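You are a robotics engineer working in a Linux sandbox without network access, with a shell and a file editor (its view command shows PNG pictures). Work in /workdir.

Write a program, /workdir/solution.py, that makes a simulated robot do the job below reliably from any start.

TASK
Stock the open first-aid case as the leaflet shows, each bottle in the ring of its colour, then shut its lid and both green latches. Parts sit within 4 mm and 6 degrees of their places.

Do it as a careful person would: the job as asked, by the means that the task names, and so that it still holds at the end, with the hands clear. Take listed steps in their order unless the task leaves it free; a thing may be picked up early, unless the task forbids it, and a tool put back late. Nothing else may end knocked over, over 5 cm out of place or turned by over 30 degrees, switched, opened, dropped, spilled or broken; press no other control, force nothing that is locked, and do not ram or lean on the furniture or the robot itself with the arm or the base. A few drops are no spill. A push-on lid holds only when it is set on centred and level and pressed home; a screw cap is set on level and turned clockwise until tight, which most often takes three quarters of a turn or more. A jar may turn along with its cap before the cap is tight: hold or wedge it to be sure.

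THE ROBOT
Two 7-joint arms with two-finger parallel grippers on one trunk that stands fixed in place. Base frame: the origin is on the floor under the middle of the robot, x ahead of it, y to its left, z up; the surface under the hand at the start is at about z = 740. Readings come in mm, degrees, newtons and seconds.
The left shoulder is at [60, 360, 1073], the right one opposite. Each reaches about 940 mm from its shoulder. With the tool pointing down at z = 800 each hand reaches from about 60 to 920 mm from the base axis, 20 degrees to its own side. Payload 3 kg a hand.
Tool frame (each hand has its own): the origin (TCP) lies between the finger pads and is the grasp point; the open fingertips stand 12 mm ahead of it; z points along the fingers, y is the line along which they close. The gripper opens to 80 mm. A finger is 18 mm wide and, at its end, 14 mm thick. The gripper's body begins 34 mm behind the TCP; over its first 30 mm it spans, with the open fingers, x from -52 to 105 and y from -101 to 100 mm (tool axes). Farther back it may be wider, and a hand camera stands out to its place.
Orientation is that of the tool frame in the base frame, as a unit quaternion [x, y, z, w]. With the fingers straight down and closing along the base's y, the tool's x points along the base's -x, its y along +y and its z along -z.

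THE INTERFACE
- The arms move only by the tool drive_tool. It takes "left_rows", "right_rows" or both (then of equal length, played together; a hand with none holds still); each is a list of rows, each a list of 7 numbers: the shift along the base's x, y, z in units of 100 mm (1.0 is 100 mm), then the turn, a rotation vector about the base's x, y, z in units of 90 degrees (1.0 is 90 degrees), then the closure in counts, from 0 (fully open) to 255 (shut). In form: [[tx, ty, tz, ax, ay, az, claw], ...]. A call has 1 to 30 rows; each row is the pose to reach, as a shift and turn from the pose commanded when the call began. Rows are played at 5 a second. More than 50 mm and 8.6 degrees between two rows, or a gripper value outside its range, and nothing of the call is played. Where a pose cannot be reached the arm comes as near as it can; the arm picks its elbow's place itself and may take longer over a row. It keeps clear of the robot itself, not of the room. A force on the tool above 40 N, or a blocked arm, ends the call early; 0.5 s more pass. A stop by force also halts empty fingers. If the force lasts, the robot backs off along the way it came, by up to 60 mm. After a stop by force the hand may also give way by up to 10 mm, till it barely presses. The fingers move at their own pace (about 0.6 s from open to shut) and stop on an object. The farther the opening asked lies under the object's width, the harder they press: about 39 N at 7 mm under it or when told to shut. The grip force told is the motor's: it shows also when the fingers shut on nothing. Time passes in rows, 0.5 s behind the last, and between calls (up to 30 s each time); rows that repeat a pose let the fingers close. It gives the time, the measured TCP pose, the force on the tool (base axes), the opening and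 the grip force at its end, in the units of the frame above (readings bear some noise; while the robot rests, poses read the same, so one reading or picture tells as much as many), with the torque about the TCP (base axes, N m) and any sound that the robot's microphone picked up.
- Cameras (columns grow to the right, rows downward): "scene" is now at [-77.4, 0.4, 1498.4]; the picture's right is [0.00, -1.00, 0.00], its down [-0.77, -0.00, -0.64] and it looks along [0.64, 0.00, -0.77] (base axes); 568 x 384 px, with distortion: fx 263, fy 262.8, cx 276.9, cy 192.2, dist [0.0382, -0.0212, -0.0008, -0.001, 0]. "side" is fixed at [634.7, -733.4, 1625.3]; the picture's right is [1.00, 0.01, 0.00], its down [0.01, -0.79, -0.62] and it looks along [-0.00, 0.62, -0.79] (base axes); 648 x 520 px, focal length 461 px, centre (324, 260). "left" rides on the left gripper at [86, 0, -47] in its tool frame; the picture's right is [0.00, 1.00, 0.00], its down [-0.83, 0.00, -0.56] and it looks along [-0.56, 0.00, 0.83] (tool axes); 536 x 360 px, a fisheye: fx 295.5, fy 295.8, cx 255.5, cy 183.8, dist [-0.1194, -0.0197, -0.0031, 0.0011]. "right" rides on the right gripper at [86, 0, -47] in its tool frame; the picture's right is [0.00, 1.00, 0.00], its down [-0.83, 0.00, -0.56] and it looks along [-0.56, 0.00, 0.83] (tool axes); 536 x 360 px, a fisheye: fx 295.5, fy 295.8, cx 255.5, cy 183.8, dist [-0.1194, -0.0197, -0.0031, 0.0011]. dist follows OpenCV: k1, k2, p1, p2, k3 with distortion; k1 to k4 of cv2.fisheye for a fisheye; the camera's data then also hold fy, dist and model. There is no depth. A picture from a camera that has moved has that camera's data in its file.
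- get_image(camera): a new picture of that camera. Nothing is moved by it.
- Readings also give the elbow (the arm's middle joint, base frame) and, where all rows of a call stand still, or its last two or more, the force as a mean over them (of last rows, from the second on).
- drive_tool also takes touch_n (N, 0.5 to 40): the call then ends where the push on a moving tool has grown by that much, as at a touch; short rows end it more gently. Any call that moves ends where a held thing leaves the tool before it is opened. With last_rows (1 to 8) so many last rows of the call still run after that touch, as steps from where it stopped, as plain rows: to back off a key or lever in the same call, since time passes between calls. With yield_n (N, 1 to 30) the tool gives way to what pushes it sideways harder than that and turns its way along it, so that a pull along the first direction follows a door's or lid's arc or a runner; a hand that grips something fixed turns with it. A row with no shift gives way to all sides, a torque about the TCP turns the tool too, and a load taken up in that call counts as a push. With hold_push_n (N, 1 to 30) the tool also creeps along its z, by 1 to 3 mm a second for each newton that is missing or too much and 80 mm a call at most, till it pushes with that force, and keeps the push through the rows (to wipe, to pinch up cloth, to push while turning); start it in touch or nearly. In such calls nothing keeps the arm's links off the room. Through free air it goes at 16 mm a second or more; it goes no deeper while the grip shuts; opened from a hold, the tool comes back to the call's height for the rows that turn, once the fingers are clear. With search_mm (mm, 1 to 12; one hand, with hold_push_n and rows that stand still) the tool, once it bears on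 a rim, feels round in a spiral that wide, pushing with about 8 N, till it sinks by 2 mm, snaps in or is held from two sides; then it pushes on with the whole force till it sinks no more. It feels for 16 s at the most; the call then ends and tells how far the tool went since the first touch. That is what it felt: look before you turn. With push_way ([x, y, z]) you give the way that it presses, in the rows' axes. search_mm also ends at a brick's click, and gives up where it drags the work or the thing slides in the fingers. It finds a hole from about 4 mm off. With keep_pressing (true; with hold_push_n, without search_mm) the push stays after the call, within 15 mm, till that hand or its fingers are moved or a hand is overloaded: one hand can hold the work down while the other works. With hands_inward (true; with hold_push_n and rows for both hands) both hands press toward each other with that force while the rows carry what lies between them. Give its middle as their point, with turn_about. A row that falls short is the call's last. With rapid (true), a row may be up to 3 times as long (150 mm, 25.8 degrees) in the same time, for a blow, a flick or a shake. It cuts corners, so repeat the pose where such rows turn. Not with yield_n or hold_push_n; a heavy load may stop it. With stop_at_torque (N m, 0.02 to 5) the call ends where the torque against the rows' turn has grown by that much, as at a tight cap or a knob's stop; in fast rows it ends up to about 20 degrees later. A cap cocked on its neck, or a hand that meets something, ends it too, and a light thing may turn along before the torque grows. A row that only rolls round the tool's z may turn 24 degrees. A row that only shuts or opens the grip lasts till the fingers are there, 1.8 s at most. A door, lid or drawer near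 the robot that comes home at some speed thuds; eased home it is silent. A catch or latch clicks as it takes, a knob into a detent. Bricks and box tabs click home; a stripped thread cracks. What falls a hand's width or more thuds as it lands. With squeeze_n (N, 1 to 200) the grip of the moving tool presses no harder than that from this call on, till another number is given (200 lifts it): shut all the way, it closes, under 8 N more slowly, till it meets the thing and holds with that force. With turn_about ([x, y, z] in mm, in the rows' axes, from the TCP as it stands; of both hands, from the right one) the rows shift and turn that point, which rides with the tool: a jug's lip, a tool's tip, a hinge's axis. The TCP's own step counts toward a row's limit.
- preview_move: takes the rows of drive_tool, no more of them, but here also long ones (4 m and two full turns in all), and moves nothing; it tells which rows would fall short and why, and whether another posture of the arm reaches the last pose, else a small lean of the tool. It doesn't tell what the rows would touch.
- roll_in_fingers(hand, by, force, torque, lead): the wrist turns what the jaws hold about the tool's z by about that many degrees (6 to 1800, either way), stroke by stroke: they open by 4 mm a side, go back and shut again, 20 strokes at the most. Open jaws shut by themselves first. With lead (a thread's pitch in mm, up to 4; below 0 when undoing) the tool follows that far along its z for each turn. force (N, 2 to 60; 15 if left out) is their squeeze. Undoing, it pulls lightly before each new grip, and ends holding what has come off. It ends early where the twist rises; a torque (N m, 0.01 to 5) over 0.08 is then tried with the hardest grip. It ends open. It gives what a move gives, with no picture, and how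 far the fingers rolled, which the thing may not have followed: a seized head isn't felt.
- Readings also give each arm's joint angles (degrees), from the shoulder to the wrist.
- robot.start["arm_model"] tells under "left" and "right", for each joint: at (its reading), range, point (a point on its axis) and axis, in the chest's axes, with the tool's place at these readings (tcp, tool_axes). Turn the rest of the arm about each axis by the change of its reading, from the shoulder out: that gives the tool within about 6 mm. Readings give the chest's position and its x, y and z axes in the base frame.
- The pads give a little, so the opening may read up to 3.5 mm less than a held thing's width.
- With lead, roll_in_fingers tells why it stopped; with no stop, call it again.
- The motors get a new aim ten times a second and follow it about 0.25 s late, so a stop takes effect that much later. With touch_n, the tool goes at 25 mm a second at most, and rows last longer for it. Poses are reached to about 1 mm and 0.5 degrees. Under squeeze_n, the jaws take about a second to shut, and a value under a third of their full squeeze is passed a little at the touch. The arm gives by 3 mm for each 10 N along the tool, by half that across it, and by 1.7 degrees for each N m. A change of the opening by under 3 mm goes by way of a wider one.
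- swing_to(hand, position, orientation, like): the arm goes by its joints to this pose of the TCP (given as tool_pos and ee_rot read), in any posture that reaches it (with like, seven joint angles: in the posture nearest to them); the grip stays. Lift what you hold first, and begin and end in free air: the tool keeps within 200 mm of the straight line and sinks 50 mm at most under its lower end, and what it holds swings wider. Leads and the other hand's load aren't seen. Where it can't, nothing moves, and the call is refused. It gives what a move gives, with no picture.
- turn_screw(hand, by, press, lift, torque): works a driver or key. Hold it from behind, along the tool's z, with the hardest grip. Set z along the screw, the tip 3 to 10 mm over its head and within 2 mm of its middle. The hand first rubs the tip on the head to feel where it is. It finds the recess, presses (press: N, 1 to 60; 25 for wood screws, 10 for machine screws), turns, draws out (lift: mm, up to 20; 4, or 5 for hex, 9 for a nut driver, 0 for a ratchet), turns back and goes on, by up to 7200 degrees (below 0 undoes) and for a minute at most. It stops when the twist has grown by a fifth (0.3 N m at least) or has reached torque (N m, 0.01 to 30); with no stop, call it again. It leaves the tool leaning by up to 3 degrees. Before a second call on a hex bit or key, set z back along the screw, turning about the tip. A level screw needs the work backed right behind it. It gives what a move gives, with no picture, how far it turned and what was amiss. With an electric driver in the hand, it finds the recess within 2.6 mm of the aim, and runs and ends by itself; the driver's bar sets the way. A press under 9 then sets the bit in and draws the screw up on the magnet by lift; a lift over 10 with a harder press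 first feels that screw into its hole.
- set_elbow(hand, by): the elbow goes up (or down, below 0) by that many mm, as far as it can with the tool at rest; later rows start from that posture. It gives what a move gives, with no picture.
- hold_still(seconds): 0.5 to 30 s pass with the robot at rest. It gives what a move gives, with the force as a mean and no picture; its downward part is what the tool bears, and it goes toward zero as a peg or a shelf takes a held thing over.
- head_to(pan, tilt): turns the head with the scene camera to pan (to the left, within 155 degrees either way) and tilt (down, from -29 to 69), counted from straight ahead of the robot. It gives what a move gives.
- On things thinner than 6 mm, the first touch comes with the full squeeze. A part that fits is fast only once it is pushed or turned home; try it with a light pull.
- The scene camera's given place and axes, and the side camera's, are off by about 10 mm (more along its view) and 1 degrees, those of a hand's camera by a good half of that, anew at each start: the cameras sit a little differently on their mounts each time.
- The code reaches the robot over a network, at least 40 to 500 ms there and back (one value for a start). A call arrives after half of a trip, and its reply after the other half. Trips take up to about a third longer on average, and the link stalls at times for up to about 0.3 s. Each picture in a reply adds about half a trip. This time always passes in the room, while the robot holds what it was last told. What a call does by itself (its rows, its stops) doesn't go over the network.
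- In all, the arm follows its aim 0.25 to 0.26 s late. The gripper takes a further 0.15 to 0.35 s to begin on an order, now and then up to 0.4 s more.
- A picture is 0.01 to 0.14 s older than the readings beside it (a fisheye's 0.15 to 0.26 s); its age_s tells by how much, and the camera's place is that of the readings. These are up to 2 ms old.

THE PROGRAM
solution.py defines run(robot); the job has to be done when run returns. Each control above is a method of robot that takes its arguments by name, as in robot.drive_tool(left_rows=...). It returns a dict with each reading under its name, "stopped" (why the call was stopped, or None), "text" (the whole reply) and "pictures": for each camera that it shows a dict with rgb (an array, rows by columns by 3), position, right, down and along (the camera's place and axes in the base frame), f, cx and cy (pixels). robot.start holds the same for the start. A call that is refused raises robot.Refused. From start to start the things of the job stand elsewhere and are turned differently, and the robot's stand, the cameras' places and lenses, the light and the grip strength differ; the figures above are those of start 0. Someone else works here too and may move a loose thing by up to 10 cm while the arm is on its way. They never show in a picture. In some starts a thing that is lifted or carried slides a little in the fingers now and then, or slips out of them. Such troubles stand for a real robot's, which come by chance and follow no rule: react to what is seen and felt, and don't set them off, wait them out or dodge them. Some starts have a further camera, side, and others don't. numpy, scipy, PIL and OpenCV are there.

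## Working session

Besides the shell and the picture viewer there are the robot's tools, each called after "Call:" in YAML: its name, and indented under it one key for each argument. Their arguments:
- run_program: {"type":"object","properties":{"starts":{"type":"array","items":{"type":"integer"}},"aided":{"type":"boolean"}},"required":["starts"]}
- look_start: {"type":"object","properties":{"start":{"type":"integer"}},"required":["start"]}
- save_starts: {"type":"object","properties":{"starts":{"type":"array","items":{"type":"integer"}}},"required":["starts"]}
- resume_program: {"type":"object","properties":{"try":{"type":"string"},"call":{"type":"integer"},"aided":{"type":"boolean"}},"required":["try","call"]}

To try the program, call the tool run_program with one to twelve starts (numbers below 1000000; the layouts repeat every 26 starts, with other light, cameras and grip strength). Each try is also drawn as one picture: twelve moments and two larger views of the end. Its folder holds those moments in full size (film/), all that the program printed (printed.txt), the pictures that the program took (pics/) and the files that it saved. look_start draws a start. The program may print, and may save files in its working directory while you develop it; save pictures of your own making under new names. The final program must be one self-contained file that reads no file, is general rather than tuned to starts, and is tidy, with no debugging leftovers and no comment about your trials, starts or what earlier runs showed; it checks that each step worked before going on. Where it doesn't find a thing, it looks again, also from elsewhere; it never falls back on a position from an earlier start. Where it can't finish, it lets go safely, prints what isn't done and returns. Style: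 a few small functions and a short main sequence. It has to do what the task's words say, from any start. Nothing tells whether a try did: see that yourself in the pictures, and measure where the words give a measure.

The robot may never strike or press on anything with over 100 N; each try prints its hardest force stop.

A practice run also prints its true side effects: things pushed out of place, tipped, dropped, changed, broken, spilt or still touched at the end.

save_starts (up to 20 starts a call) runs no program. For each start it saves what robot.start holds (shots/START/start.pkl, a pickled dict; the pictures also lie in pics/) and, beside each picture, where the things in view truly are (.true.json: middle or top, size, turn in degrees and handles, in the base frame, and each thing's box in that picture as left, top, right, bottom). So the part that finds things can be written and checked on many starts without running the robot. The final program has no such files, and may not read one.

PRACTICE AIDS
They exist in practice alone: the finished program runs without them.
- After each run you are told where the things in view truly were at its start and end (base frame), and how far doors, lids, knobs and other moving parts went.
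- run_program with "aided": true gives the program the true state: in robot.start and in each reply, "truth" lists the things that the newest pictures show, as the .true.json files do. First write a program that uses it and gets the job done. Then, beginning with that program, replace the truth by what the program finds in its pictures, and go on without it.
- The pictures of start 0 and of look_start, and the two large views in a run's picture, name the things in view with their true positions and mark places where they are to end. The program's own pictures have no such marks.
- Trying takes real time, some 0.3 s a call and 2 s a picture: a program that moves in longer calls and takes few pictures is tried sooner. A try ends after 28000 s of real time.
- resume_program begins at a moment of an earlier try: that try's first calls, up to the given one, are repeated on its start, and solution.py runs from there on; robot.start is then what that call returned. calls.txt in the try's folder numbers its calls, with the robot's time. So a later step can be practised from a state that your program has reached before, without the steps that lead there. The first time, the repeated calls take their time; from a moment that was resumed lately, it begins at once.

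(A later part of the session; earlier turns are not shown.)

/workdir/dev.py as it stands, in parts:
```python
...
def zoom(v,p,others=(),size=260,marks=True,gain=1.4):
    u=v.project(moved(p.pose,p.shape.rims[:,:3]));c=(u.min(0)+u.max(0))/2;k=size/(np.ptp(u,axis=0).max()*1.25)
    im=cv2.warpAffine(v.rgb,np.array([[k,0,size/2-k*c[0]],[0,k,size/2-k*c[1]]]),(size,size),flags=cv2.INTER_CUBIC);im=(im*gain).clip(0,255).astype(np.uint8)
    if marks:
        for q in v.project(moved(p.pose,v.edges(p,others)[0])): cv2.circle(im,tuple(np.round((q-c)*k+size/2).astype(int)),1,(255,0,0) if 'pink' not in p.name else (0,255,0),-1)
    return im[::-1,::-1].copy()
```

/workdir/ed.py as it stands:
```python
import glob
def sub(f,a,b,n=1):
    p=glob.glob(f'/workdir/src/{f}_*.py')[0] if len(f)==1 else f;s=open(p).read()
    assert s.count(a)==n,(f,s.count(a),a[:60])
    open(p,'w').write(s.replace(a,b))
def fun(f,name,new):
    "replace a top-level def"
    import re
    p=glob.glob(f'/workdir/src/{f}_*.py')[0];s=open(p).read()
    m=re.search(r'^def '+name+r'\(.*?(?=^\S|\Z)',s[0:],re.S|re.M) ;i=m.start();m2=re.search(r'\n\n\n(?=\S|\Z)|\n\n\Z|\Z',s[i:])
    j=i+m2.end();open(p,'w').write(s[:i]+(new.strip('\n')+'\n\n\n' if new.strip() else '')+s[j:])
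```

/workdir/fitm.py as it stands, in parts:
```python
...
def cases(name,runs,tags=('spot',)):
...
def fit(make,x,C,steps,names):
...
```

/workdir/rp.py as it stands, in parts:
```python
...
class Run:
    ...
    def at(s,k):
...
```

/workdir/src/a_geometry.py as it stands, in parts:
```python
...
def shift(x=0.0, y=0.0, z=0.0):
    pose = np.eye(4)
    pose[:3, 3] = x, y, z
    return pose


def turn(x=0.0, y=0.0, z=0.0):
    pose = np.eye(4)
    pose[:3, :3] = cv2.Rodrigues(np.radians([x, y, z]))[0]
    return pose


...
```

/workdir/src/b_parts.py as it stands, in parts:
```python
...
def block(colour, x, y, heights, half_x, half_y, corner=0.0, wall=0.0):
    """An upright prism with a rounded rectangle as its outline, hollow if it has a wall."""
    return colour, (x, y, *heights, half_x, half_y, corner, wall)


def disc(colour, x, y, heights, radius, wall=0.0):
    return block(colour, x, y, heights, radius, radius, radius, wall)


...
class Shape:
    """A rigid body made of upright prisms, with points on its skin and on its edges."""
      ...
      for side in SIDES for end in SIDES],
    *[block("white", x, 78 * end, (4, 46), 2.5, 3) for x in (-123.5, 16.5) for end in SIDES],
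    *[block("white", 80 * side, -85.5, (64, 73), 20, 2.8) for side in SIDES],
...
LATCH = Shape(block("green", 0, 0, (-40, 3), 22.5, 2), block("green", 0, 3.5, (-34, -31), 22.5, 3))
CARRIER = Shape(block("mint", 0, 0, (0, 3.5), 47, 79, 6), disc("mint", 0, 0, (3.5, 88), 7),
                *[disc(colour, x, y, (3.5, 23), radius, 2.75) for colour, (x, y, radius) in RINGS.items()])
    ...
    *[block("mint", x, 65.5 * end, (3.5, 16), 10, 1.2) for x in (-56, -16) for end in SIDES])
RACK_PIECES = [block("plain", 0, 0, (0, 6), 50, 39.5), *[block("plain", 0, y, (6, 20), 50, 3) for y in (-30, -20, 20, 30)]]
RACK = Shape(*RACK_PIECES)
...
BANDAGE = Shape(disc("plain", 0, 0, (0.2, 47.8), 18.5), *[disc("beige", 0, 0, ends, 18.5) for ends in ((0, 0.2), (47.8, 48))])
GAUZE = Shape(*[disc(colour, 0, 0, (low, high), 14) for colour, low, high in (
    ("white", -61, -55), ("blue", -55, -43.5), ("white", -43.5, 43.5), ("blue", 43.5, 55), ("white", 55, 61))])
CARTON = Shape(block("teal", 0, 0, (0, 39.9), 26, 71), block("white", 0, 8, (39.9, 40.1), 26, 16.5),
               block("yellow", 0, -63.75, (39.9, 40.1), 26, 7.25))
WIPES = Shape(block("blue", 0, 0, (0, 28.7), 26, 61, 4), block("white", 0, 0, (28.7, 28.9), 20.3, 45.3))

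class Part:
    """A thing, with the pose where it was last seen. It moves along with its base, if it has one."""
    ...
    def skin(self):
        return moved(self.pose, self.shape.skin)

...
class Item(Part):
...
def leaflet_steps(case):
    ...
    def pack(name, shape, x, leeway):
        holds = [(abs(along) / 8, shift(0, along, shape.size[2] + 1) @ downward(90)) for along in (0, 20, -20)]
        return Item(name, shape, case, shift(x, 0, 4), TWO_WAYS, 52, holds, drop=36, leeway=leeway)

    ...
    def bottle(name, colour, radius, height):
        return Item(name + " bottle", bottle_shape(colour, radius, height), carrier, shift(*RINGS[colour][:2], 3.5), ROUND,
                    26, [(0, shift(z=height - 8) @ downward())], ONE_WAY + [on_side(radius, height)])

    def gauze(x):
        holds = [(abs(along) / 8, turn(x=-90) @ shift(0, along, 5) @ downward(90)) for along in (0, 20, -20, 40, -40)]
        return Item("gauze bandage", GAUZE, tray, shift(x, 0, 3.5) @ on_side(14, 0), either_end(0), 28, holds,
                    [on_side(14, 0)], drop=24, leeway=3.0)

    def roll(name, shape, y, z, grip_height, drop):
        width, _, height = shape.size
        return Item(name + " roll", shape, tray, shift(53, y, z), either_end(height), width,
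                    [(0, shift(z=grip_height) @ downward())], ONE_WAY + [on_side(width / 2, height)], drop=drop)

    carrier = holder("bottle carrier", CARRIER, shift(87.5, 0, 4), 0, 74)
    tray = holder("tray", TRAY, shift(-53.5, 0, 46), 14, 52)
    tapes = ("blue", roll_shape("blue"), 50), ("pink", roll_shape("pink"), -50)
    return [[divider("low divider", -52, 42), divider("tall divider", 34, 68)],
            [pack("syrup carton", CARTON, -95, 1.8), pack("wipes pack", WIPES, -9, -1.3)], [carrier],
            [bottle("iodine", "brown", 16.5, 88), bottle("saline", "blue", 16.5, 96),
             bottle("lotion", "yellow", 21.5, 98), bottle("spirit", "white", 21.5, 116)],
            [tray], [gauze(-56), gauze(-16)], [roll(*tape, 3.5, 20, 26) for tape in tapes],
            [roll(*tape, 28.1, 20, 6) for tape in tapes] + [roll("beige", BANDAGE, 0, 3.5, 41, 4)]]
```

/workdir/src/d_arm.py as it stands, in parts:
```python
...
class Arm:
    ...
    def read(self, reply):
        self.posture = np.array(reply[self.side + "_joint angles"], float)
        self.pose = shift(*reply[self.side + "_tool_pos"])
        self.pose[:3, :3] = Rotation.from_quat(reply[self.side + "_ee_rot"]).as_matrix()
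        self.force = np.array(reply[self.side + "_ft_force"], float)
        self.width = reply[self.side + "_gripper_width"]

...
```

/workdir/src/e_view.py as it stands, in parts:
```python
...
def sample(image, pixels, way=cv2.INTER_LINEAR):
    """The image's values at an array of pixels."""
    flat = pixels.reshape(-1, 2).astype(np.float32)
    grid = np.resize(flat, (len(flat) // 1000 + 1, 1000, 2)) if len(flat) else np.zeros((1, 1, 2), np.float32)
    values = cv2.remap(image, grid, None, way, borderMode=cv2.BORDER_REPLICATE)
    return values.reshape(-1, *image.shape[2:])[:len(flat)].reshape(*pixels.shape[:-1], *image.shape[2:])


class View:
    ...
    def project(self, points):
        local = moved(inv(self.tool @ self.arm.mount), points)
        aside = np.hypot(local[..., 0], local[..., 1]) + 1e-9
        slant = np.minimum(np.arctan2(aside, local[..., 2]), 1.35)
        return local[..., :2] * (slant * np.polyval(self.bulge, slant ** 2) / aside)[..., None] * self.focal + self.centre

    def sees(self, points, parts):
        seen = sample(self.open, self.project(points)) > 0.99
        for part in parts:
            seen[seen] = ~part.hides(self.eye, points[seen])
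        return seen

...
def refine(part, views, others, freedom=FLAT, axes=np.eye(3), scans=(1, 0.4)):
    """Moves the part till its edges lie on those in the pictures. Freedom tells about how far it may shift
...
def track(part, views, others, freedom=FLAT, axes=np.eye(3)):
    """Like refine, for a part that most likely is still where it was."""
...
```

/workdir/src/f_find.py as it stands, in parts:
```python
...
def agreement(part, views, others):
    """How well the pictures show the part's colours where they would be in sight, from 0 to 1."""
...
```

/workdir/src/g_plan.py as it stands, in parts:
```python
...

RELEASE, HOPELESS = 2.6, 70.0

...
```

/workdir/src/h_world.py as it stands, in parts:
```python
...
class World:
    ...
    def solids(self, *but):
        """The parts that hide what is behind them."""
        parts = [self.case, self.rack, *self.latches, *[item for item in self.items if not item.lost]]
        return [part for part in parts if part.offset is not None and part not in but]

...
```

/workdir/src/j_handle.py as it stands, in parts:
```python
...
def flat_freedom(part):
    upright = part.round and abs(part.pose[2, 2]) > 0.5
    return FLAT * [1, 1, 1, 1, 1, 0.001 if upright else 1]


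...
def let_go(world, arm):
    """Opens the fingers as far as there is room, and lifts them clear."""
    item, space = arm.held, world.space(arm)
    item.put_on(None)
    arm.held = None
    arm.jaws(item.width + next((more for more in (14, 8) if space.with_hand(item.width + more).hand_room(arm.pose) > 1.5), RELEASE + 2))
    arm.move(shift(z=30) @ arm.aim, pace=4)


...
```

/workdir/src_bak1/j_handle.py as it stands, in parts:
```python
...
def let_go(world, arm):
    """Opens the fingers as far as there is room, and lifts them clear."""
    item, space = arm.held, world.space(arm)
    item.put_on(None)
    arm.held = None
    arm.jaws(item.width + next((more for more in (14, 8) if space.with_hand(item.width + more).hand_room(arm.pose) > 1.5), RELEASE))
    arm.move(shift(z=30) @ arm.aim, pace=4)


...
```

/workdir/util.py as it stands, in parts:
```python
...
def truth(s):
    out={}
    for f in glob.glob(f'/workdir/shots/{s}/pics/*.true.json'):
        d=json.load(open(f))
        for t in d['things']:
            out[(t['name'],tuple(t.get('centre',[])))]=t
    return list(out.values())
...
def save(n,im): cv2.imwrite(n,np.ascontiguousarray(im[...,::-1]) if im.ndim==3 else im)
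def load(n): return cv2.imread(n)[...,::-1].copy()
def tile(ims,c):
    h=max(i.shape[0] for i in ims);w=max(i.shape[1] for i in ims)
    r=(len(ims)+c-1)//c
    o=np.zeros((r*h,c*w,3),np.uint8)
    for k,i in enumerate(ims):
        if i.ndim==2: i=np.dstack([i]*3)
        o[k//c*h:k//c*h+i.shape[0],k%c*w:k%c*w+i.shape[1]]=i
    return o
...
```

```bash
cd /workdir && grep -h "load" runs/019_start*/log.txt | sed 's/-0\.0/0/g; s/ 0\.0/ 0/g' | cut -c1-120 | head -90
```

```text
121s #5 load low divider 0.75 0.85 1.41 [-0.4 0.5 0.8 -0.7 -0.4 0] err[-0.6 0.3 1.0]
126s #7 load low divider 0.77 0.85 1.58 [-0.4 0.6 1.1 -0.7 -0.2 -0.1] err[0.4 0.1 0.9]
167s #16 load tall divider 0.73 0.82 1.85 [-0.3 1.2 1.1 -0.8 0 -0.2] err[-0.3 -0.3 0.1]
171s #18 load tall divider 0.69 0.86 2.55 [-0.3 1.2 2.0 -0.9 0.1 -0.1] err[-0.2 0.2 -0.4]
176s #19 load tall divider 0.82 0.87 1.27 [-0.3 1.0 0 -1.0 0 -0.2] err[-0.5 0.4 -0.4]
236s #28 load syrup carton 0.59 0.80 2.84 [-1.3 -0.1 2.3 0.1 -0.2 0.1] err[1.0 0.7 0.1]
240s #29 load syrup carton 0.52 0.59 1.49 [-0.9 -0.4 -0.5 0.6 -0.1 0.3] err[0.8 0.3 0.7]
247s #31 load syrup carton 0.63 0.68 1.69 [-1.0 -0.3 0.3 -0.2 -0.6 -0.2] err[0.3 0.4 0]
383s #46 load wipes pack 0.42 0.57 5.27 [-2.4 0.1 -1.6 0.1 -2.9 -0.3] err[-0.3 -0.5 0.1]
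388s #47 load wipes pack 0.49 0.61 5.52 [-2.4 0.1 -1.9 0.1 -2.9 0] err[-0.3 0.3 -0.1]
394s #49 load wipes pack 0.55 0.56 1.29 [-0.3 0 1.0 0 0.2 0] err[1.1 0.9 1.6]
139s #5 load low divider 0.82 0.82 1.11 [0 0 1.0 0 -0.1 0.1] err[-1.4 1.3 -0.1]
144s #7 load low divider 0.82 0.82 1.18 [0 0 1.0 0 -0.1 0.1] err[-0.4 1.2 -0.6]
199s #16 load tall divider 0.57 0.74 2.48 [-0.9 0 1.6 0 0.4 0] err[0.6 -1.0 0.6]
204s #17 load tall divider 0.52 0.66 2.37 [-1.1 -1.7 0.7 1.3 -0.1 -0.4] err[0.6 -1.0 0.6]
209s #19 load tall divider 0.62 0.62 0.60 [0.3 0 0.3 0.1 0.1 0.2] err[0.3 0 0.3]
223s #22 load tall divider 0.64 0.71 1.62 [-1.4 -0.2 -0.2 0.4 -0.4 -0.1] err[0.6 0.2 0.7]
279s #31 load syrup carton 0.41 0.66 1.99 [0.0 0 1.7 0.1 0.2 0.2] err[0.2 0.5 0.9]
286s #33 load syrup carton 0.39 0.71 2.12 [0.0 -0.1 1.7 0.2 0.2 0.3] err[0.4 0.2 1.0]
291s #34 load syrup carton 0.37 0.69 1.62 [0.1 0.1 1.4 -0.1 -0.1 0.1] err[-0.7 0.3 0]
421s #47 load wipes pack 0.33 0.48 6.30 [-1.4 0.1 -2.1 0 -3.7 0.2] err[-0.9 0.7 0.9]
426s #48 load wipes pack 0.40 0.57 4.57 [-0.8 0.1 -1.6 0.1 -2.6 0] err[-0.9 1.6 0.7]
433s #50 load wipes pack 0.43 0.48 0.65 [-0.2 0 0.3 -0.1 -0.2 0.2] err[-1.1 0.6 2.6]
132s #5 load low divider 0.77 0.82 2.30 [-0.9 0 1.7 0 -0.3 0.1] err[-0.4 0.8 0.4]
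136s #7 load low divider 0.68 0.78 2.45 [-0.9 0 1.9 0 -0.3 0.1] err[-0.2 0.1 0.2]
141s #8 load low divider 0.83 0.83 0.94 [-0.4 0.1 -0.2 -0.2 -0.5 0.1] err[-0.4 0.8 0.2]
199s #17 load tall divider 0.60 0.78 8.55 [-1.0 -0.1 7.8 0 0.4 0.1] err[-0.2 0.9 5.0]
204s #18 load tall divider 0.69 0.80 4.52 [-0.6 0 3.1 -0.3 0.8 0.1] err[-0.1 1.2 5.4]
209s #20 load tall divider 0.62 0.78 5.62 [-0.3 -0.1 4.5 0.5 -0.7 0] err[-0.6 -0.7 2.5]
214s #21 load tall divider 0.72 0.74 1.51 [0.1 0.1 0.8 0 -0.4 0.2] err[-0.6 -0.5 2.3]
312s #36 load syrup carton 0.60 0.83 2.34 [-0.5 -0.1 2.0 0.3 0.1 0] err[-0.4 -0.5 0]
318s #37 load syrup carton 0.59 0.66 1.34 [-0.3 -1.0 0.4 0.3 -0.3 0.1] err[-0.4 -0.4 0]
324s #39 load syrup carton 0.60 0.84 2.03 [-0.7 0 1.1 0.5 -0.5 -0.2] err[-0.2 0.3 0.3]
330s #40 load syrup carton 0.50 0.76 1.95 [-0.7 0 1.2 0.4 -0.4 -0.2] err[-0.2 0.3 0.3]
402s #52 load wipes pack 0.21 0.54 4.41 [-1.9 0 0.8 0.2 -2.9 0] err[-0.1 -0.2 2.6]
407s #53 load wipes pack 0.31 0.53 5.00 [-2.1 0.1 2.4 0 -1.9 -0.3] err[-0.1 -0.2 2.6]
413s #55 load wipes pack 0.51 0.58 0.84 [0.2 -0.2 -0.1 0.1 0.1 0.5] err[0.8 -1.8 -0.4]
507s #74 load bottle carrier 0.62 0.64 1.09 [0.3 0.2 -0.5 0.1 -0.4 0.3] err[0.4 -0.4 0.2]
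511s #76 load bottle carrier 0.62 0.64 1.13 [0.3 0.2 -0.4 0 -0.4 0.3] err[0.1 -0.2 0]
568s #86 load iodine bottle 0.40 0.53 3.22 [0.2 0.1 -2.4 -0.2 2.2 0.2] err[0.8 0.7 16.0]
572s #87 load iodine bottle 0.37 0.46 0.96 [0.3 0.4 -0.7 -0.3 0.7 0.4] err[0.7 0.5 16.0]
579s #90 load iodine bottle 0.23 0.45 3.51 [-3.3 0.3 -0.6 -0.1 0.1 0.1] err[1.1 0.5 15.8]
581s #91 load iodine bottle 0.22 0.27 8.18 [-0.8 0.4 -0.5 0 4.9 0] err[0.9 0.4 15.7]
591s #94 load iodine bottle 0.24 0.34 5.62 [-4.2 0.1 -1.1 0.1 0.9 -0.2] err[0.7 0.6 16.2]
601s #98 load iodine bottle 0.28 0.44 5.35 [4.6 -0.3 -2.5 0 2.5 0] err[3.7 1.7 19.3]
610s #101 load iodine bottle 0.28 0.42 9.14 [-1.8 0.7 -1.9 -0.2 -5.8 0.2] err[1.3 0.2 18.7]
622s #104 load iodine bottle 0.25 0.46 3.37 [2.8 0.3 -1.9 -0.1 0.4 0.1] err[-1.3 0.1 20.8]
634s #107 load iodine bottle 0.44 0.48 1.28 [0.7 0.3 -0.8 -0.1 -0.1 0.1] err[-3.0 -0.3 21.1]
645s #110 load iodine bottle 0.35 0.50 2.46 [1.8 0 -1.6 0 0.7 0] err[-2.1 -0.4 21.5]
657s #114 load iodine bottle 0.38 0.46 0.95 [-0.4 0.2 -0.5 0 -0.4 0] err[-2.5 0.2 22.4]
669s #118 load iodine bottle 0.30 0.46 5.22 [0.5 0.1 0.7 -0.2 3.3 0.2] err[-2.9 0.2 22.3]
681s #121 load iodine bottle 0.47 0.47 1.24 [0.6 0.3 -0.4 0 -0.3 0] err[-2.5 0.3 21.4]
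692s #124 load iodine bottle 0.50 0.49 0.58 [-0.3 0.1 0.5 0 -0.1 0] err[-2.6 -0.3 20.7]
704s #127 load iodine bottle 0.47 0.51 1.44 [1.2 0.1 -0.6 0 1.0 0.1] err[-2.1 0.2 20.6]
724s #131 load iodine bottle 0.31 0.52 4.84 [-0.2 -0.8 1.1 0.4 2.5 -0.5] err[-1.2 -0.4 21.6]
730s #132 load iodine bottle 0.28 0.55 3.48 [-0.8 -0.8 1.3 0.3 1.3 -0.5] err[-1.2 -0.4 21.7]
736s #135 load iodine bottle 0.35 0.39 1.82 [1.2 0 -0.4 0 1.8 0] err[-0.2 0.6 20.5]
747s #138 load iodine bottle 0.29 0.39 2.30 [-0.5 -0.2 -0.4 0.1 -1.5 -0.1] err[0.4 -0.3 20.8]
758s #141 load iodine bottle 0.32 0.35 1.00 [-0.7 0.1 0.4 -0.1 -1.1 0.1] err[-1.1 -0.6 20.7]
771s #145 load iodine bottle 0.33 0.44 1.74 [-1.3 -0.2 1.1 0 -0.7 0] err[-1.1 -0.6 21.5]
783s #149 load iodine bottle 0.32 0.35 1.56 [-0.4 -0.1 0.3 0 -1.3 -0.1] err[-0.7 -0.1 20.6]
795s #153 load iodine bottle 0.30 0.33 0.77 [0.6 0.2 0.3 0 0.4 0] err[-1.1 -1.6 21.4]
806s #156 load iodine bottle 0.29 0.38 1.67 [1.3 0.4 0.2 -0.1 1.4 0.2] err[-0.9 -1.2 21.3]
819s #159 load iodine bottle 0.46 0.41 0.73 [-0.3 0.1 0.7 -0.1 -0.1 0.1] err[-1.2 -1.2 21.5]
831s #163 load iodine bottle 0.41 0.46 3.44 [2.4 0.2 -0.4 0 3.4 0.1] err[-0.7 -0.2 20.5]
843s #167 load iodine bottle 0.23 0.29 6.86 [-0.5 -0.2 -0.4 0.1 4.2 -0.2] err[-0.7 -0.6 20.6]
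855s #170 load iodine bottle 0.32 0.32 5.26 [-0.7 -0.2 2.0 0.1 2.1 -0.1] err[-1.4 -1.3 21.4]
866s #173 load iodine bottle 0.32 0.32 1.33 [-1.1 0.2 0.6 0 -1.5 0] err[-1.5 -1.7 21.2]
882s #177 load iodine bottle 0.24 0.51 4.63 [-1.1 -0.1 2.2 0.1 1.5 -0.1] err[-1.4 -1.2 21.0]
888s #178 load iodine bottle 0.31 0.40 2.11 [1.7 -0.1 -0.1 0.2 2.0 -0.3] err[-1.5 -0.9 20.8]
895s #181 load iodine bottle 0.33 0.43 6.93 [-4.6 -0.5 5.1 0.1 -0.5 -0.1] err[-1.7 -1.7 20.4]
898s #182 load iodine bottle 0.34 0.38 3.02 [-2.6 0.1 1.2 -0.1 -2.0 0.1] err[-1.7 -1.7 20.3]
910s #185 load iodine bottle 0.28 0.35 0.60 [-0.1 0.5 -0.3 -0.2 -0.1 0.2] err[-1.6 -1.7 19.9]
921s #188 load iodine bottle 0.24 0.35 4.23 [-3.0 0.1 2.7 -0.1 -3.5 0.1] err[-0.9 -1.8 20.6]
933s #191 load iodine bottle 0.27 0.38 1.01 [0.6 0.1 -0.8 -0.1 0.1 0.1] err[-0.1 0.2 19.3]
944s #195 load iodine bottle 0.35 0.37 3.57 [0.7 0 0.2 -0.1 2.5 0.1] err[0.2 -0.4 19.9]
956s #199 load iodine bottle 0.32 0.31 1.03 [0.9 0.2 -0.1 -0.1 0.6 0.1] err[-0.9 -1.0 19.7]
967s #202 load iodine bottle 0.25 0.32 7.75 [-0.4 -0.1 0.9 0 4.4 0] err[-0.2 -1.0 19.8]
979s #205 load iodine bottle 0.39 0.56 1.94 [1.7 0.3 -0.6 -0.1 1.4 0.2] err[-0.9 -0.3 19.5]
990s #209 load iodine bottle 0.39 0.51 3.14 [2.4 0.3 -0.5 -0.1 3.3 0.1] err[-0.4 -0.7 19.4]
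1001s #213 load iodine bottle 0.27 0.37 3.79 [-3.3 -0.4 0.7 0.1 -4.0 -0.1] err[-1.0 -0.5 18.2]
1013s #216 load iodine bottle 0.30 0.31 2.74 [1.5 0.2 0.6 -0.1 2.0 0.2] err[-1.6 -1.0 20.1]
1024s #219 load iodine bottle 0.23 0.35 2.23 [-1.5 0.1 1.6 -0.1 -0.9 0.1] err[-1.6 -1.0 19.6]
1047s #223 load iodine bottle 0.45 0.54 6.63 [-1.0 -0.2 -6.3 0.1 1.1 -0.1] err[0.9 0.6 19.1]
1050s #224 load iodine bottle 0.43 0.62 8.35 [-1.0 0 -2.7 0 5.2 -0.1] err[0.9 0.4 19.1]
1063s #226 load iodine bottle 0.43 0.55 4.16 [-2.6 -0.4 3.0 0.2 -1.8 -0.3] err[0.4 -0.6 21.0]
1063s #227 load iodine bottle 0.43 0.55 4.16 [-2.6 -0.4 3.0 0.2 -1.8 -0.3] err[0.4 -0.6 21.0]
132s #5 load low divider 0.39 0.69 1.73 [0.2 -0.7 -0.9 1.2 0.5 0.1] err[-3.4 0.6 10.0]
136s #7 load low divider 0.40 0.68 2.76 [0.4 -0.7 -1.4 1.2 0.9 0.1] err[-3.7 0 9.5]
140s #8 load low divider 0.33 0.49 11.65 [-5.7 -0.3 5.3 0 -3.5 -0.4] err[-3.8 0.8 9.7]
```

```bash
cd /workdir && cp -r src src_bak2 && cat > e1.py <<'EOF'
from ed import *
sub('b','''WIPES = Shape(block("blue", 0, 0, (0, 28.7), 26, 61, 4), block("white", 0, 0, (28.7, 28.9), 20.3, 45.3))''',
'''WIPES = Shape(block("blue", 0, 0, (0, 21.4), 25.5, 59.9, 3), block("blue", 0, 0, (21.4, 27), 26, 61.2, 4),
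              block("white", 0, 0, (28.7, 28.9), 20.3, 45.3))''')
sub('g','RELEASE, HOPELESS = 2.6, 70.0','RELEASE, HOPELESS = 3.6, 70.0')
sub('j','> 1.5), RELEASE + 2))','> 1.5), RELEASE))')
sub('b','CARTON, -95, 1.8), pack("wipes pack", WIPES, -9, -1.3)','CARTON, -95, 2.2), pack("wipes pack", WIPES, -9, -1.8)')
sub('b','[gauze(-56), gauze(-16)]','[gauze(-16), gauze(-56)]')
EOF
python e1.py; cat > fit2.py <<'EOF'
from fitm import *
runs=['015_start1','019_start0','019_start1','019_start5','019_start8'];ims=[]
C=cases('gauze',runs)
def g(r,e,r2,e2,b1,b2):
    return Shape(*[disc(c,0,0,(lo,hi),r) for c,lo,hi in (("white",-e,-b2),("blue",-b2,-b1),("white",-b1,b1),("blue",b1,b2),("white",b2,e))],disc("white",0,0,(-e2,e2),r2))
s=fit(g,(14,57.5,11,61,43.5,55),C,(1,.4),'r e r2 e2 b1 b2')
for T,V in C[:6]: p=Part('w',s,T);refine(p,V,[],scans=());ims.append(zoom(V[0],p,[],420,gain=1.5,marks=len(ims)%2))
R=Run('019_start8')
for k in (154,169,179):
    w,p,V=R.at(k);ims.append(cv2.resize(np.clip(V[0].rgb*1.4,0,255).astype(np.uint8)[::-1,::-1][:,100:460],(420,420)))
save('v/a.png',tile(ims,3))
for k in (144,157,160,163,172,181):
    w,p,V=R.at(k);p=w.items[9];sh=track(p,V,w.solids(p),np.array([3,3,4,.01,.01,2]));print(k,len(V),round(sh,2),(inv(w.case.pose)@p.pose)[:3,3])
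EOF
python fit2.py; python - <<'EOF'
import json,glob
for t in json.load(open(glob.glob('/workdir/shots/0/pics/*side.true.json')[0]))['things'] if 0 else []: print(t)
from util import *
for t in truth(0): print(t['name'],t.get('size'),t['foot_top_z'])
EOF
```

```text
6 0.5476752
{'r': 14.0, 'e': 58.5, 'r2': 13.0, 'e2': 61.0, 'b1': 43.5, 'b2': 55.0} 0.588
{'r': 14.4, 'e': 58.1, 'r2': 12.2, 'e2': 61.0, 'b1': 43.5, 'b2': 54.6} 0.731
144 2 0.63 [-52.79   0.11  48.18]
157 2 0.66 [-52.84   0.04  48.42]
160 1 0.63 [-52.27  -0.13  48.36]
163 2 0.66 [-52.4    0.25  47.8 ]
172 2 0.64 [-52.65  -0.1   48.43]
181 1 0.63 [-52.49   0.87  47.99]
first-aid case [277.0, 182.0, 80.0] [740.0, 820.0]
low divider [158.0, 3.0, 42.0] [746.0, 788.0]
tall divider [158.0, 3.0, 68.0] [746.0, 814.0]
chest syrup carton [52.0, 142.0, 40.0] [740.0, 780.0]
blue wipes pack [52.0, 122.0, 29.0] [740.0, 769.0]
spirit bottle [43.0, 43.0, 116.0] [740.0, 856.0]
lotion bottle [43.0, 43.0, 98.0] [740.0, 838.0]
saline bottle [33.0, 33.0, 96.0] [740.0, 836.0]
iodine bottle [33.0, 33.0, 88.0] [740.0, 828.0]
bottle carrier [94.0, 158.0, 88.0] [740.0, 828.0]
sleeved gauze bandage [28.0, 28.0, 122.0] [739.0, 769.0]
sleeved gauze bandage [28.0, 28.0, 122.0] [739.0, 769.0]
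pink strapping roll [36.0, 36.0, 25.0] [740.0, 765.0]
pink strapping roll [36.0, 36.0, 25.0] [740.0, 765.0]
blue strapping roll [36.0, 36.0, 25.0] [740.0, 765.0]
blue strapping roll [36.0, 36.0, 25.0] [740.0, 765.0]
```

View /workdir/v/a.png

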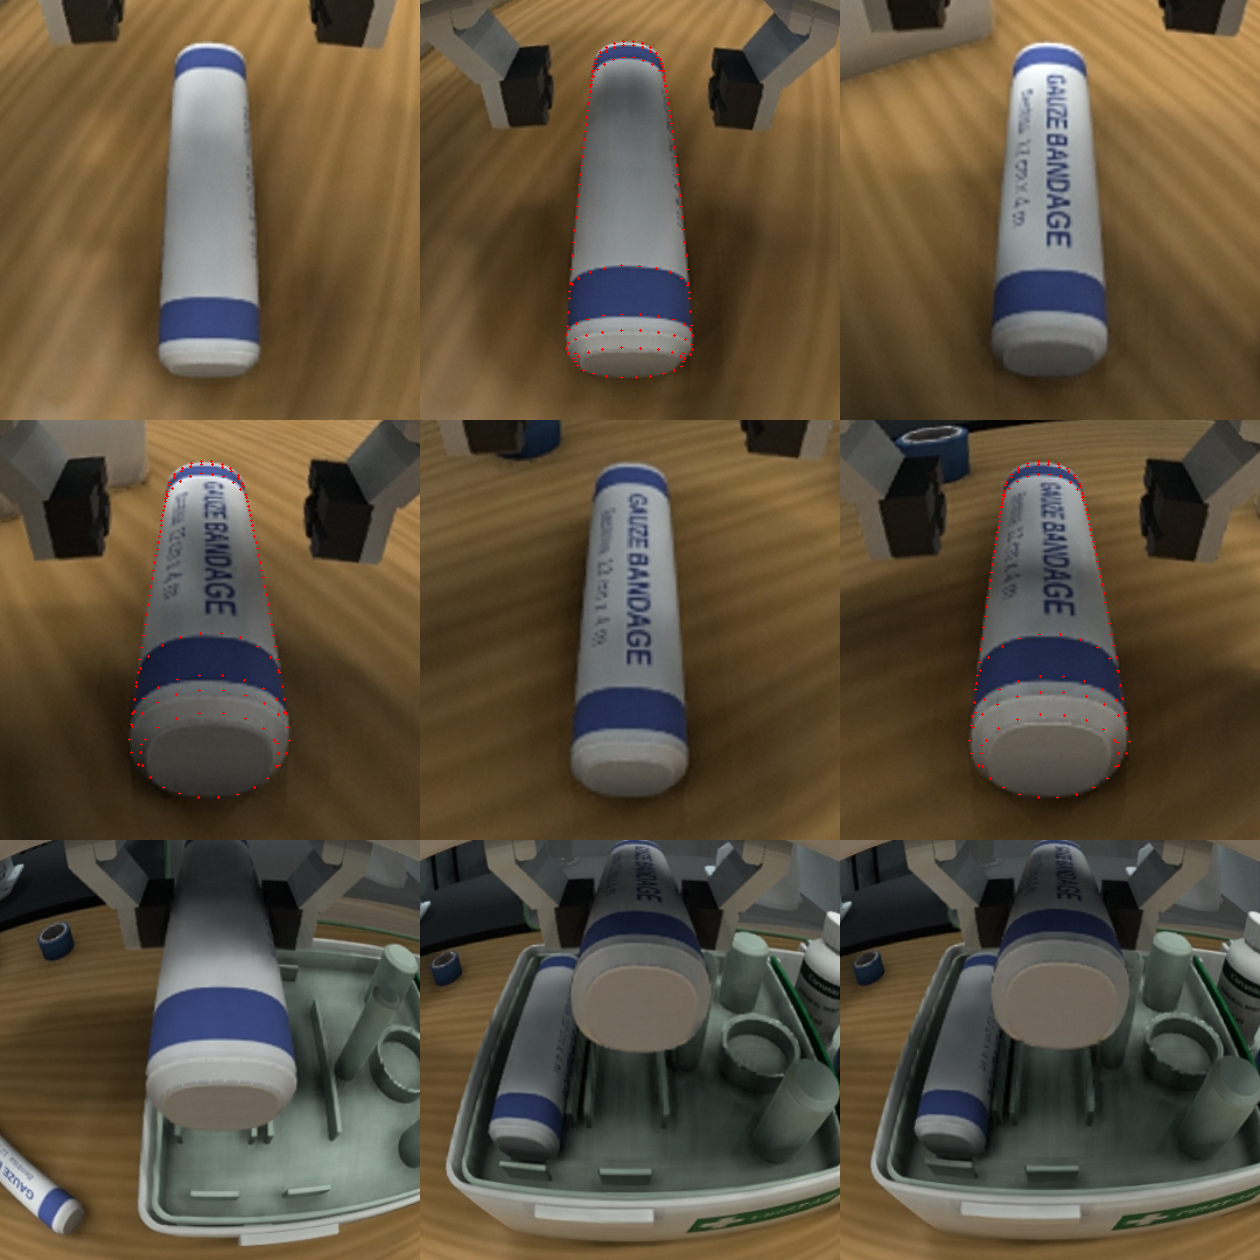

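```bash
cd /workdir && cat > e2.py <<'EOF'
from ed import *
sub('b','''GAUZE = Shape(*[disc(colour, 0, 0, (low, high), 14) for colour, low, high in (
    ("white", -61, -55), ("blue", -55, -43.5), ("white", -43.5, 43.5), ("blue", 43.5, 55), ("white", 55, 61))])''',
'''GAUZE = Shape(disc("white", 0, 0, (-61, 61), 11), *[disc(colour, 0, 0, (low, high), 14.3) for colour, low, high in (
    ("white", -57.5, -54.7), ("blue", -54.7, -43.5), ("white", -43.5, 43.5), ("blue", 43.5, 54.7), ("white", 54.7, 57.5))])''')
sub('b','shift(-53.5, 0, 46)','shift(-53.5, 0, 48)')
sub('b','78 * end, (4, 46), 2.5, 3)','78 * end, (4, 48), 2.5, 3)')
s=open('src/b_parts.py').read()
i=s.index('CARRIER = ');j=s.index('RACK_PIECES =')
s=s[:i]+s[i:j].replace('3.5','4')+s[j:]
s=s.replace('[:2], 3.5)','[:2], 4)').replace('shift(x, 0, 3.5) @ on_side','shift(x, 0, 4) @ on_side').replace('*tape, 3.5,','*tape, 4,').replace('*tape, 28.1,','*tape, 28.6,').replace('BANDAGE, 0, 3.5,','BANDAGE, 0, 4,').replace('drop=24, leeway=3.0','drop=28, leeway=2.0')
open('src/b_parts.py','w').write(s)
EOF
python e2.py; cat > st1.py <<'EOF'
from rp import *
import collections
out=collections.defaultdict(list);rng=np.random.default_rng(1)
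for n in sys.argv[1:]:
    R=Run(n)
    for k,r in enumerate(R.rec):
        if r['tag'] in('spot','watch','insp') and not(n.endswith('5') and k>100):
            w,p,V=R.at(k);o=w.solids(p);T=p.pose
            if float(r['line'].split('[')[0].split()[-1])<.02 and r['tag']=='spot': continue
            a=track(p,V,o,flat_freedom(p)),agreement(p,V,o)
            p.pose=shift(*turn(z=rng.uniform(0,360))[:3,0]*rng.uniform(25,90))@T
            b=track(p,V,o,flat_freedom(p)),agreement(p,V,o)
            out[p.name,'in' if p.base else 'w' if r['tag']=='watch' else ''].append((*a,*b,k))
for key,v in sorted(out.items()):
    v=np.array(v);print(key,len(v),'share min/med',v[:,0].min().round(2),np.median(v[:,0]).round(2),'agr',v[:,1].min().round(2),np.median(v[:,1]).round(2),'prod',(v[:,0]*v[:,1]).min().round(2),'| false max',v[:,2].max().round(2),v[:,3].max().round(2),(v[:,2]*v[:,3]).max().round(2))
EOF
time python st1.py 019_start0 019_start1 019_start5 019_start8
```

```text
('beige roll', 'w') 6 share min/med 0.4 0.56 agr 0.01 0.2 prod 0.01 | false max 0.25 0.08 0.01
('bottle carrier', '') 4 share min/med 0.65 0.69 agr 0.78 0.81 prod 0.51 | false max 0.2 0.19 0.04
('bottle carrier', 'in') 16 share min/med 0.55 0.66 agr 0.4 0.55 prod 0.22 | false max 0.38 0.32 0.08
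('case', '') 81 share min/med 0.46 0.68 agr 0.49 0.73 prod 0.28 | false max 0.6 0.89 0.24
('gauze bandage', '') 6 share min/med 0.63 0.71 agr 0.7 0.75 prod 0.45 | false max 0.24 0.09 0.01
('gauze bandage', 'in') 1 share min/med 0.73 0.73 agr 0.68 0.68 prod 0.5 | false max 0.27 0.32 0.09
('iodine bottle', '') 4 share min/med 0.46 0.49 agr 0.59 0.71 prod 0.29 | false max 0.18 0.3 0.05
('iodine bottle', 'in') 1 share min/med 0.56 0.56 agr 0.39 0.39 prod 0.22 | false max 0.16 0.07 0.01
('lotion bottle', '') 2 share min/med 0.49 0.55 agr 0.72 0.76 prod 0.36 | false max 0.27 0.36 0.1
('lotion bottle', 'in') 1 share min/med 0.59 0.59 agr 0.74 0.74 prod 0.44 | false max 0.34 0.03 0.01
('low divider', '') 8 share min/med 0.75 0.8 agr 0.91 0.97 prod 0.71 | false max 0.61 0.88 0.54
('low divider', 'in') 4 share min/med 0.81 0.88 agr 0.9 0.94 prod 0.76 | false max 0.44 0.93 0.41
('pink roll', 'w') 1 share min/med 0.77 0.77 agr 0.48 0.48 prod 0.37 | false max 0.0 0.01 0.0
('saline bottle', '') 2 share min/med 0.51 0.56 agr 0.75 0.76 prod 0.38 | false max 0.09 0.01 0.0
('saline bottle', 'in') 1 share min/med 0.57 0.57 agr 0.72 0.72 prod 0.41 | false max 0.18 0.03 0.01
('spirit bottle', '') 2 share min/med 0.57 0.59 agr 0.62 0.69 prod 0.36 | false max 0.23 0.3 0.05
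('spirit bottle', 'in') 1 share min/med 0.57 0.57 agr 0.48 0.48 prod 0.27 | false max 0.23 0.45 0.11
('syrup carton', '') 10 share min/med 0.6 0.69 agr 0.63 0.79 prod 0.41 | false max 0.41 0.34 0.11
('syrup carton', 'in') 10 share min/med 0.64 0.74 agr 0.21 0.68 prod 0.14 | false max 0.6 0.49 0.18
('tall divider', '') 8 share min/med 0.7 0.77 agr 0.92 0.97 prod 0.66 | false max 0.39 0.06 0.02
('tall divider', 'in') 4 share min/med 0.75 0.83 agr 0.87 0.93 prod 0.65 | false max 0.35 0.12 0.02
('tray', '') 2 share min/med 0.57 0.59 agr 0.67 0.69 prod 0.38 | false max 0.21 0.56 0.11
('tray', 'in') 7 share min/med 0.45 0.55 agr 0.41 0.79 prod 0.2 | false max 0.43 0.75 0.31
('wipes pack', '') 8 share min/med 0.69 0.79 agr 0.78 0.8 prod 0.54 | false max 0.28 0.2 0.04
('wipes pack', 'in') 16 share min/med 0.57 0.77 agr 0.61 0.81 prod 0.45 | false max 0.54 0.6 0.3
real	0m43.203s
user	0m40.261s
sys	0m0.372s
```

```bash
cd /workdir && cat det.py | head -40; cat > st2.py <<'EOF'
from rp import *
ims=[]
for n in ['019_start0','019_start1','019_start5','019_start8']:
    R=Run(n)
    for k,r in enumerate(R.rec):
        if r['tag']=='watch' and 'beige' in r['line'] or r['tag']=='spot' and 'carton' in r['line'] and float(r['line'].split('[')[0].split()[-1])<.3:
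            w,p,V=R.at(k);v=V[0]
            for c in set(p.shape.colours)-{'plain'}:
                P=p.skin[p.shape.colours==c];P=P[v.sees(P,w.solids())]
                if len(P): l=np.log(np.median(sample(v.rgb,v.project(P)),0)/v.arm.white+.04);print(n,k,p.name,c,len(P),np.array([l[0]-l[1],l[2]-l[1],l.max()]))
            ims.append(zoom(v,p,w.solids(p),300,gain=1.2))
save('v/a.png',tile(ims[:8],4))
EOF
python st2.py; grep -n "TROUBLE\|seek" runs/019_start[015]/log.txt | cut -c1-130
```

```text
from dev import *
KEY={'syrup':'syrup','wipes':'wipes','gauze':'gauze','blue roll':'blue strap','pink roll':'pink strap'}
out={}
for S in eval(sys.argv[1]):
    t0=time.time();w=World(types.SimpleNamespace(start=start(S)));V,arms=views_of(S,{a.side:a for a in w.arms});ps=true_parts(S)
    first=[]
    for a in w.arms:
        own=[v for v in V if v.arm is a and v.tag=='case'][1:4];first+=own;find_pads(own);a.white=usual_colour(own,table_grid([(300,-500),(900,500)],cell=15),[])*WHITE_OVER_WOOD
    sc=find_case(w,first);e0=step_to(ps[0].pose,w.case.pose)[[0,1,5]]
    for a in w.arms:
        own=[v for v in V if v.arm is a];a.white=usual_colour(own,moved(w.case.pose,table_grid([(-110,-55),(110,55)],4-TABLE,8)),[w.case,w.lid]);find_pads(own)
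    refine(w.case,V,[],FLAT*1.5);c=calibrate(V,[w.case],(8,6,5,4,3,3,2,2,1.5,1.5));find_lid(w,V);take_stock(w,V);bad=[]
    for it in w.items:
        k=next((v for n,v in KEY.items() if n in it.name),it.name)
        if it.lost: bad.append(it.name+' lost');continue
        d=min([norm(p.middle-it.middle) for p in ps if k in p.name],default=0)
        if d>3: bad.append(f'{it.name} d{d:.0f}')
    print(S,f'{sc:.2f}',e0.round(),f'{c:.2f}',w.lid_angle,*w.latch_angles,round(time.time()-t0),bad,flush=True)
    out[S]=dict(case=w.case.pose,rack=w.rack.pose,lid=(w.lid_angle,w.latch_angles),items=[i.offset for i in w.items],furniture=w.furniture,worktop=w.worktop,mounts=[a.mount for a in w.arms],whites=[a.white for a in w.arms])
pickle.dump(out,open(f'det{sys.argv[2]}.pkl','wb'))
019_start0 36 syrup carton yellow 32 [-0.22  0.02 -1.11]
019_start0 36 syrup carton white 182 [-0.18 -0.03 -0.86]
019_start0 36 syrup carton teal 509 [-0.36  0.01 -1.2 ]
019_start0 37 beige roll beige 168 [ 0.15 -0.2   0.01]
019_start1 39 syrup carton yellow 115 [-0.5   0.02 -0.93]
019_start1 39 syrup carton white 182 [-0.18 -0.02 -1.16]
019_start1 39 syrup carton teal 532 [-0.19 -0.18 -0.97]
019_start5 71 beige roll beige 20 [ 0.27 -0.47 -0.97]
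019_start8 61 beige roll beige 52 [ 0.24 -0.38 -0.77]
019_start8 73 beige roll beige 180 [ 0.14 -0.23 -0.48]
019_start8 75 beige roll beige 180 [ 0.16 -0.22 -0.5 ]
019_start8 107 beige roll beige 67 [ 0.18 -0.28 -0.36]
runs/019_start0/log.txt:40:275s #38 TROUBLE case the syrup carton is not where it was
runs/019_start0/log.txt:41:298s #39 seek syrup carton True [0.0 0.0 22.6]
runs/019_start0/log.txt:42:312s #40 seek beige roll False [-0.2 -0.6 24.0]
runs/019_start0/log.txt:43:350s #41 seek syrup carton ['syrup carton']
runs/019_start0/log.txt:60:458s #57 seek syrup carton True [0.0 0.0 22.6]
runs/019_start0/log.txt:61:494s #58 seek syrup carton ['syrup carton']
runs/019_start0/log.txt:62:494s #59 TROUBLE case the syrup carton cannot be found or got at
runs/019_start0/log.txt:63:511s #60 seek syrup carton True [0.0 0.0 22.6]
runs/019_start1/log.txt:42:318s #40 TROUBLE case the syrup carton is not where it was
runs/019_start1/log.txt:43:341s #41 seek syrup carton True [0.0 0.0 24.2]
runs/019_start1/log.txt:44:382s #42 seek syrup carton ['syrup carton']
runs/019_start1/log.txt:61:502s #58 seek syrup carton True [0.0 0.0 24.2]
runs/019_start1/log.txt:62:528s #59 TROUBLE case there is no clear way for the arm
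runs/019_start1/log.txt:63:528s #60 TROUBLE case there is no clear way for the arm
runs/019_start1/log.txt:64:528s #61 TROUBLE case there is no clear way for the arm
runs/019_start1/log.txt:65:528s #62 TROUBLE case there is no clear way for the arm
runs/019_start5/log.txt:35:269s #30 TROUBLE case a move was stopped: stopped in row 7 (left hand): the held thing left the tool; t
runs/019_start5/log.txt:36:280s #31 seek syrup carton False [1.8 -0.2 20.0]
runs/019_start5/log.txt:90:541s #81 seek beige roll False [0.2 -0.4 24.0]
runs/019_start5/log.txt:151:709s #130 TROUBLE case the iodine bottle does not go in
runs/019_start5/log.txt:209:872s #176 TROUBLE case the iodine bottle does not go in
runs/019_start5/log.txt:267:1029s #222 TROUBLE case the iodine bottle does not go in
runs/019_start5/log.txt:270:1053s #225 TROUBLE case a move was stopped: the arm fell short
runs/019_start5/log.txt:273:1066s #228 TROUBLE case a move was stopped: the arm fell short
```

View /workdir/v/a.png

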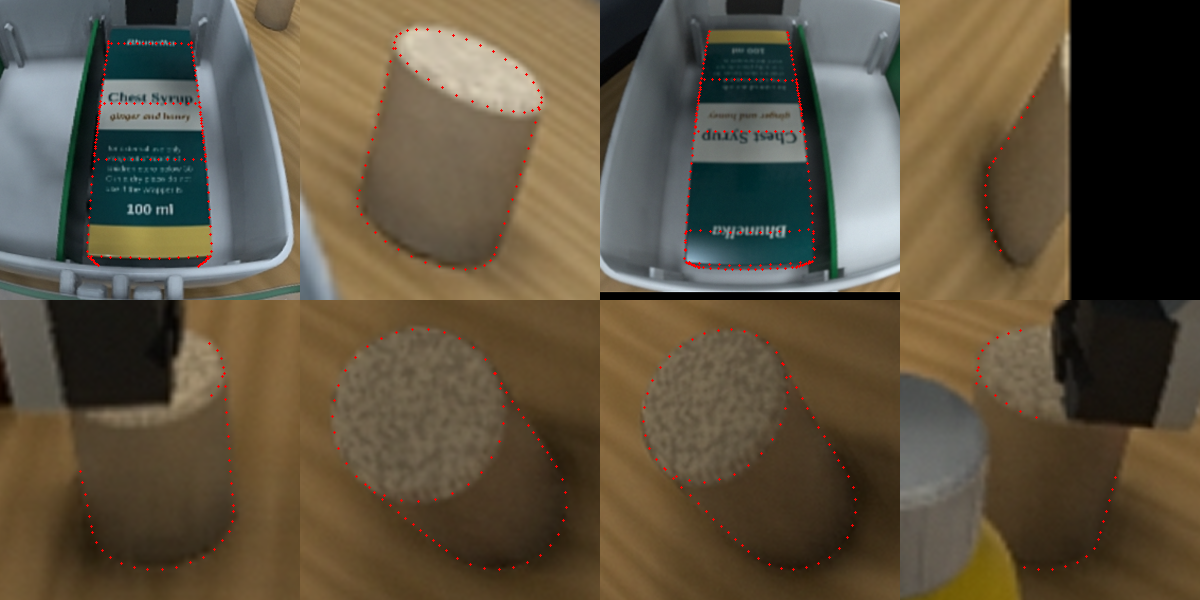

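```bash
cd /workdir && ls -t v | head -60 | tr '\n' ' '; ls *.png 2>/dev/null | head; ls runs/004_start0/pics | head -30 | tr '\n' ' '
```

```text
a.png b.png t.png 000_left.json 000_left.png 000_right.json 000_right.png 000_scene.json 000_scene.png 000_side.json 000_side.png 002_left.json 002_left.png 
```

```bash
cd /workdir && ls /tmp/*.png 2>/dev/null | head -20; python - <<'EOF'
from dev import *
im=cv2.imread('runs/004_start0/pics/002_left.png')[::-1,::-1]
cv2.imwrite('v/a.png',cv2.resize(im,None,fx=2.4,fy=2.4,interpolation=cv2.INTER_CUBIC))
EOF
ls runs/005_start4/pics runs/002_start1/pics | tr '\n' ' '
```

```text
runs/002_start1/pics: 000_left.json 000_left.png 000_right.json 000_right.png 000_scene.json 000_scene.png 000_side.json 000_side.png  runs/005_start4/pics: 000_left.json 000_left.png 000_right.json 000_right.png 000_scene.json 000_scene.png 000_side.json 000_side.png 003_left.json 003_left.png 007_left.json 007_left.png 010_left.json 010_left.png 014_left.json 014_left.png 017_left.json 017_left.png 021_left.json 021_left.png 024_left.json 024_left.png 028_left.json 028_left.png 031_left.json 031_left.png 035_left.json 035_left.png 
```

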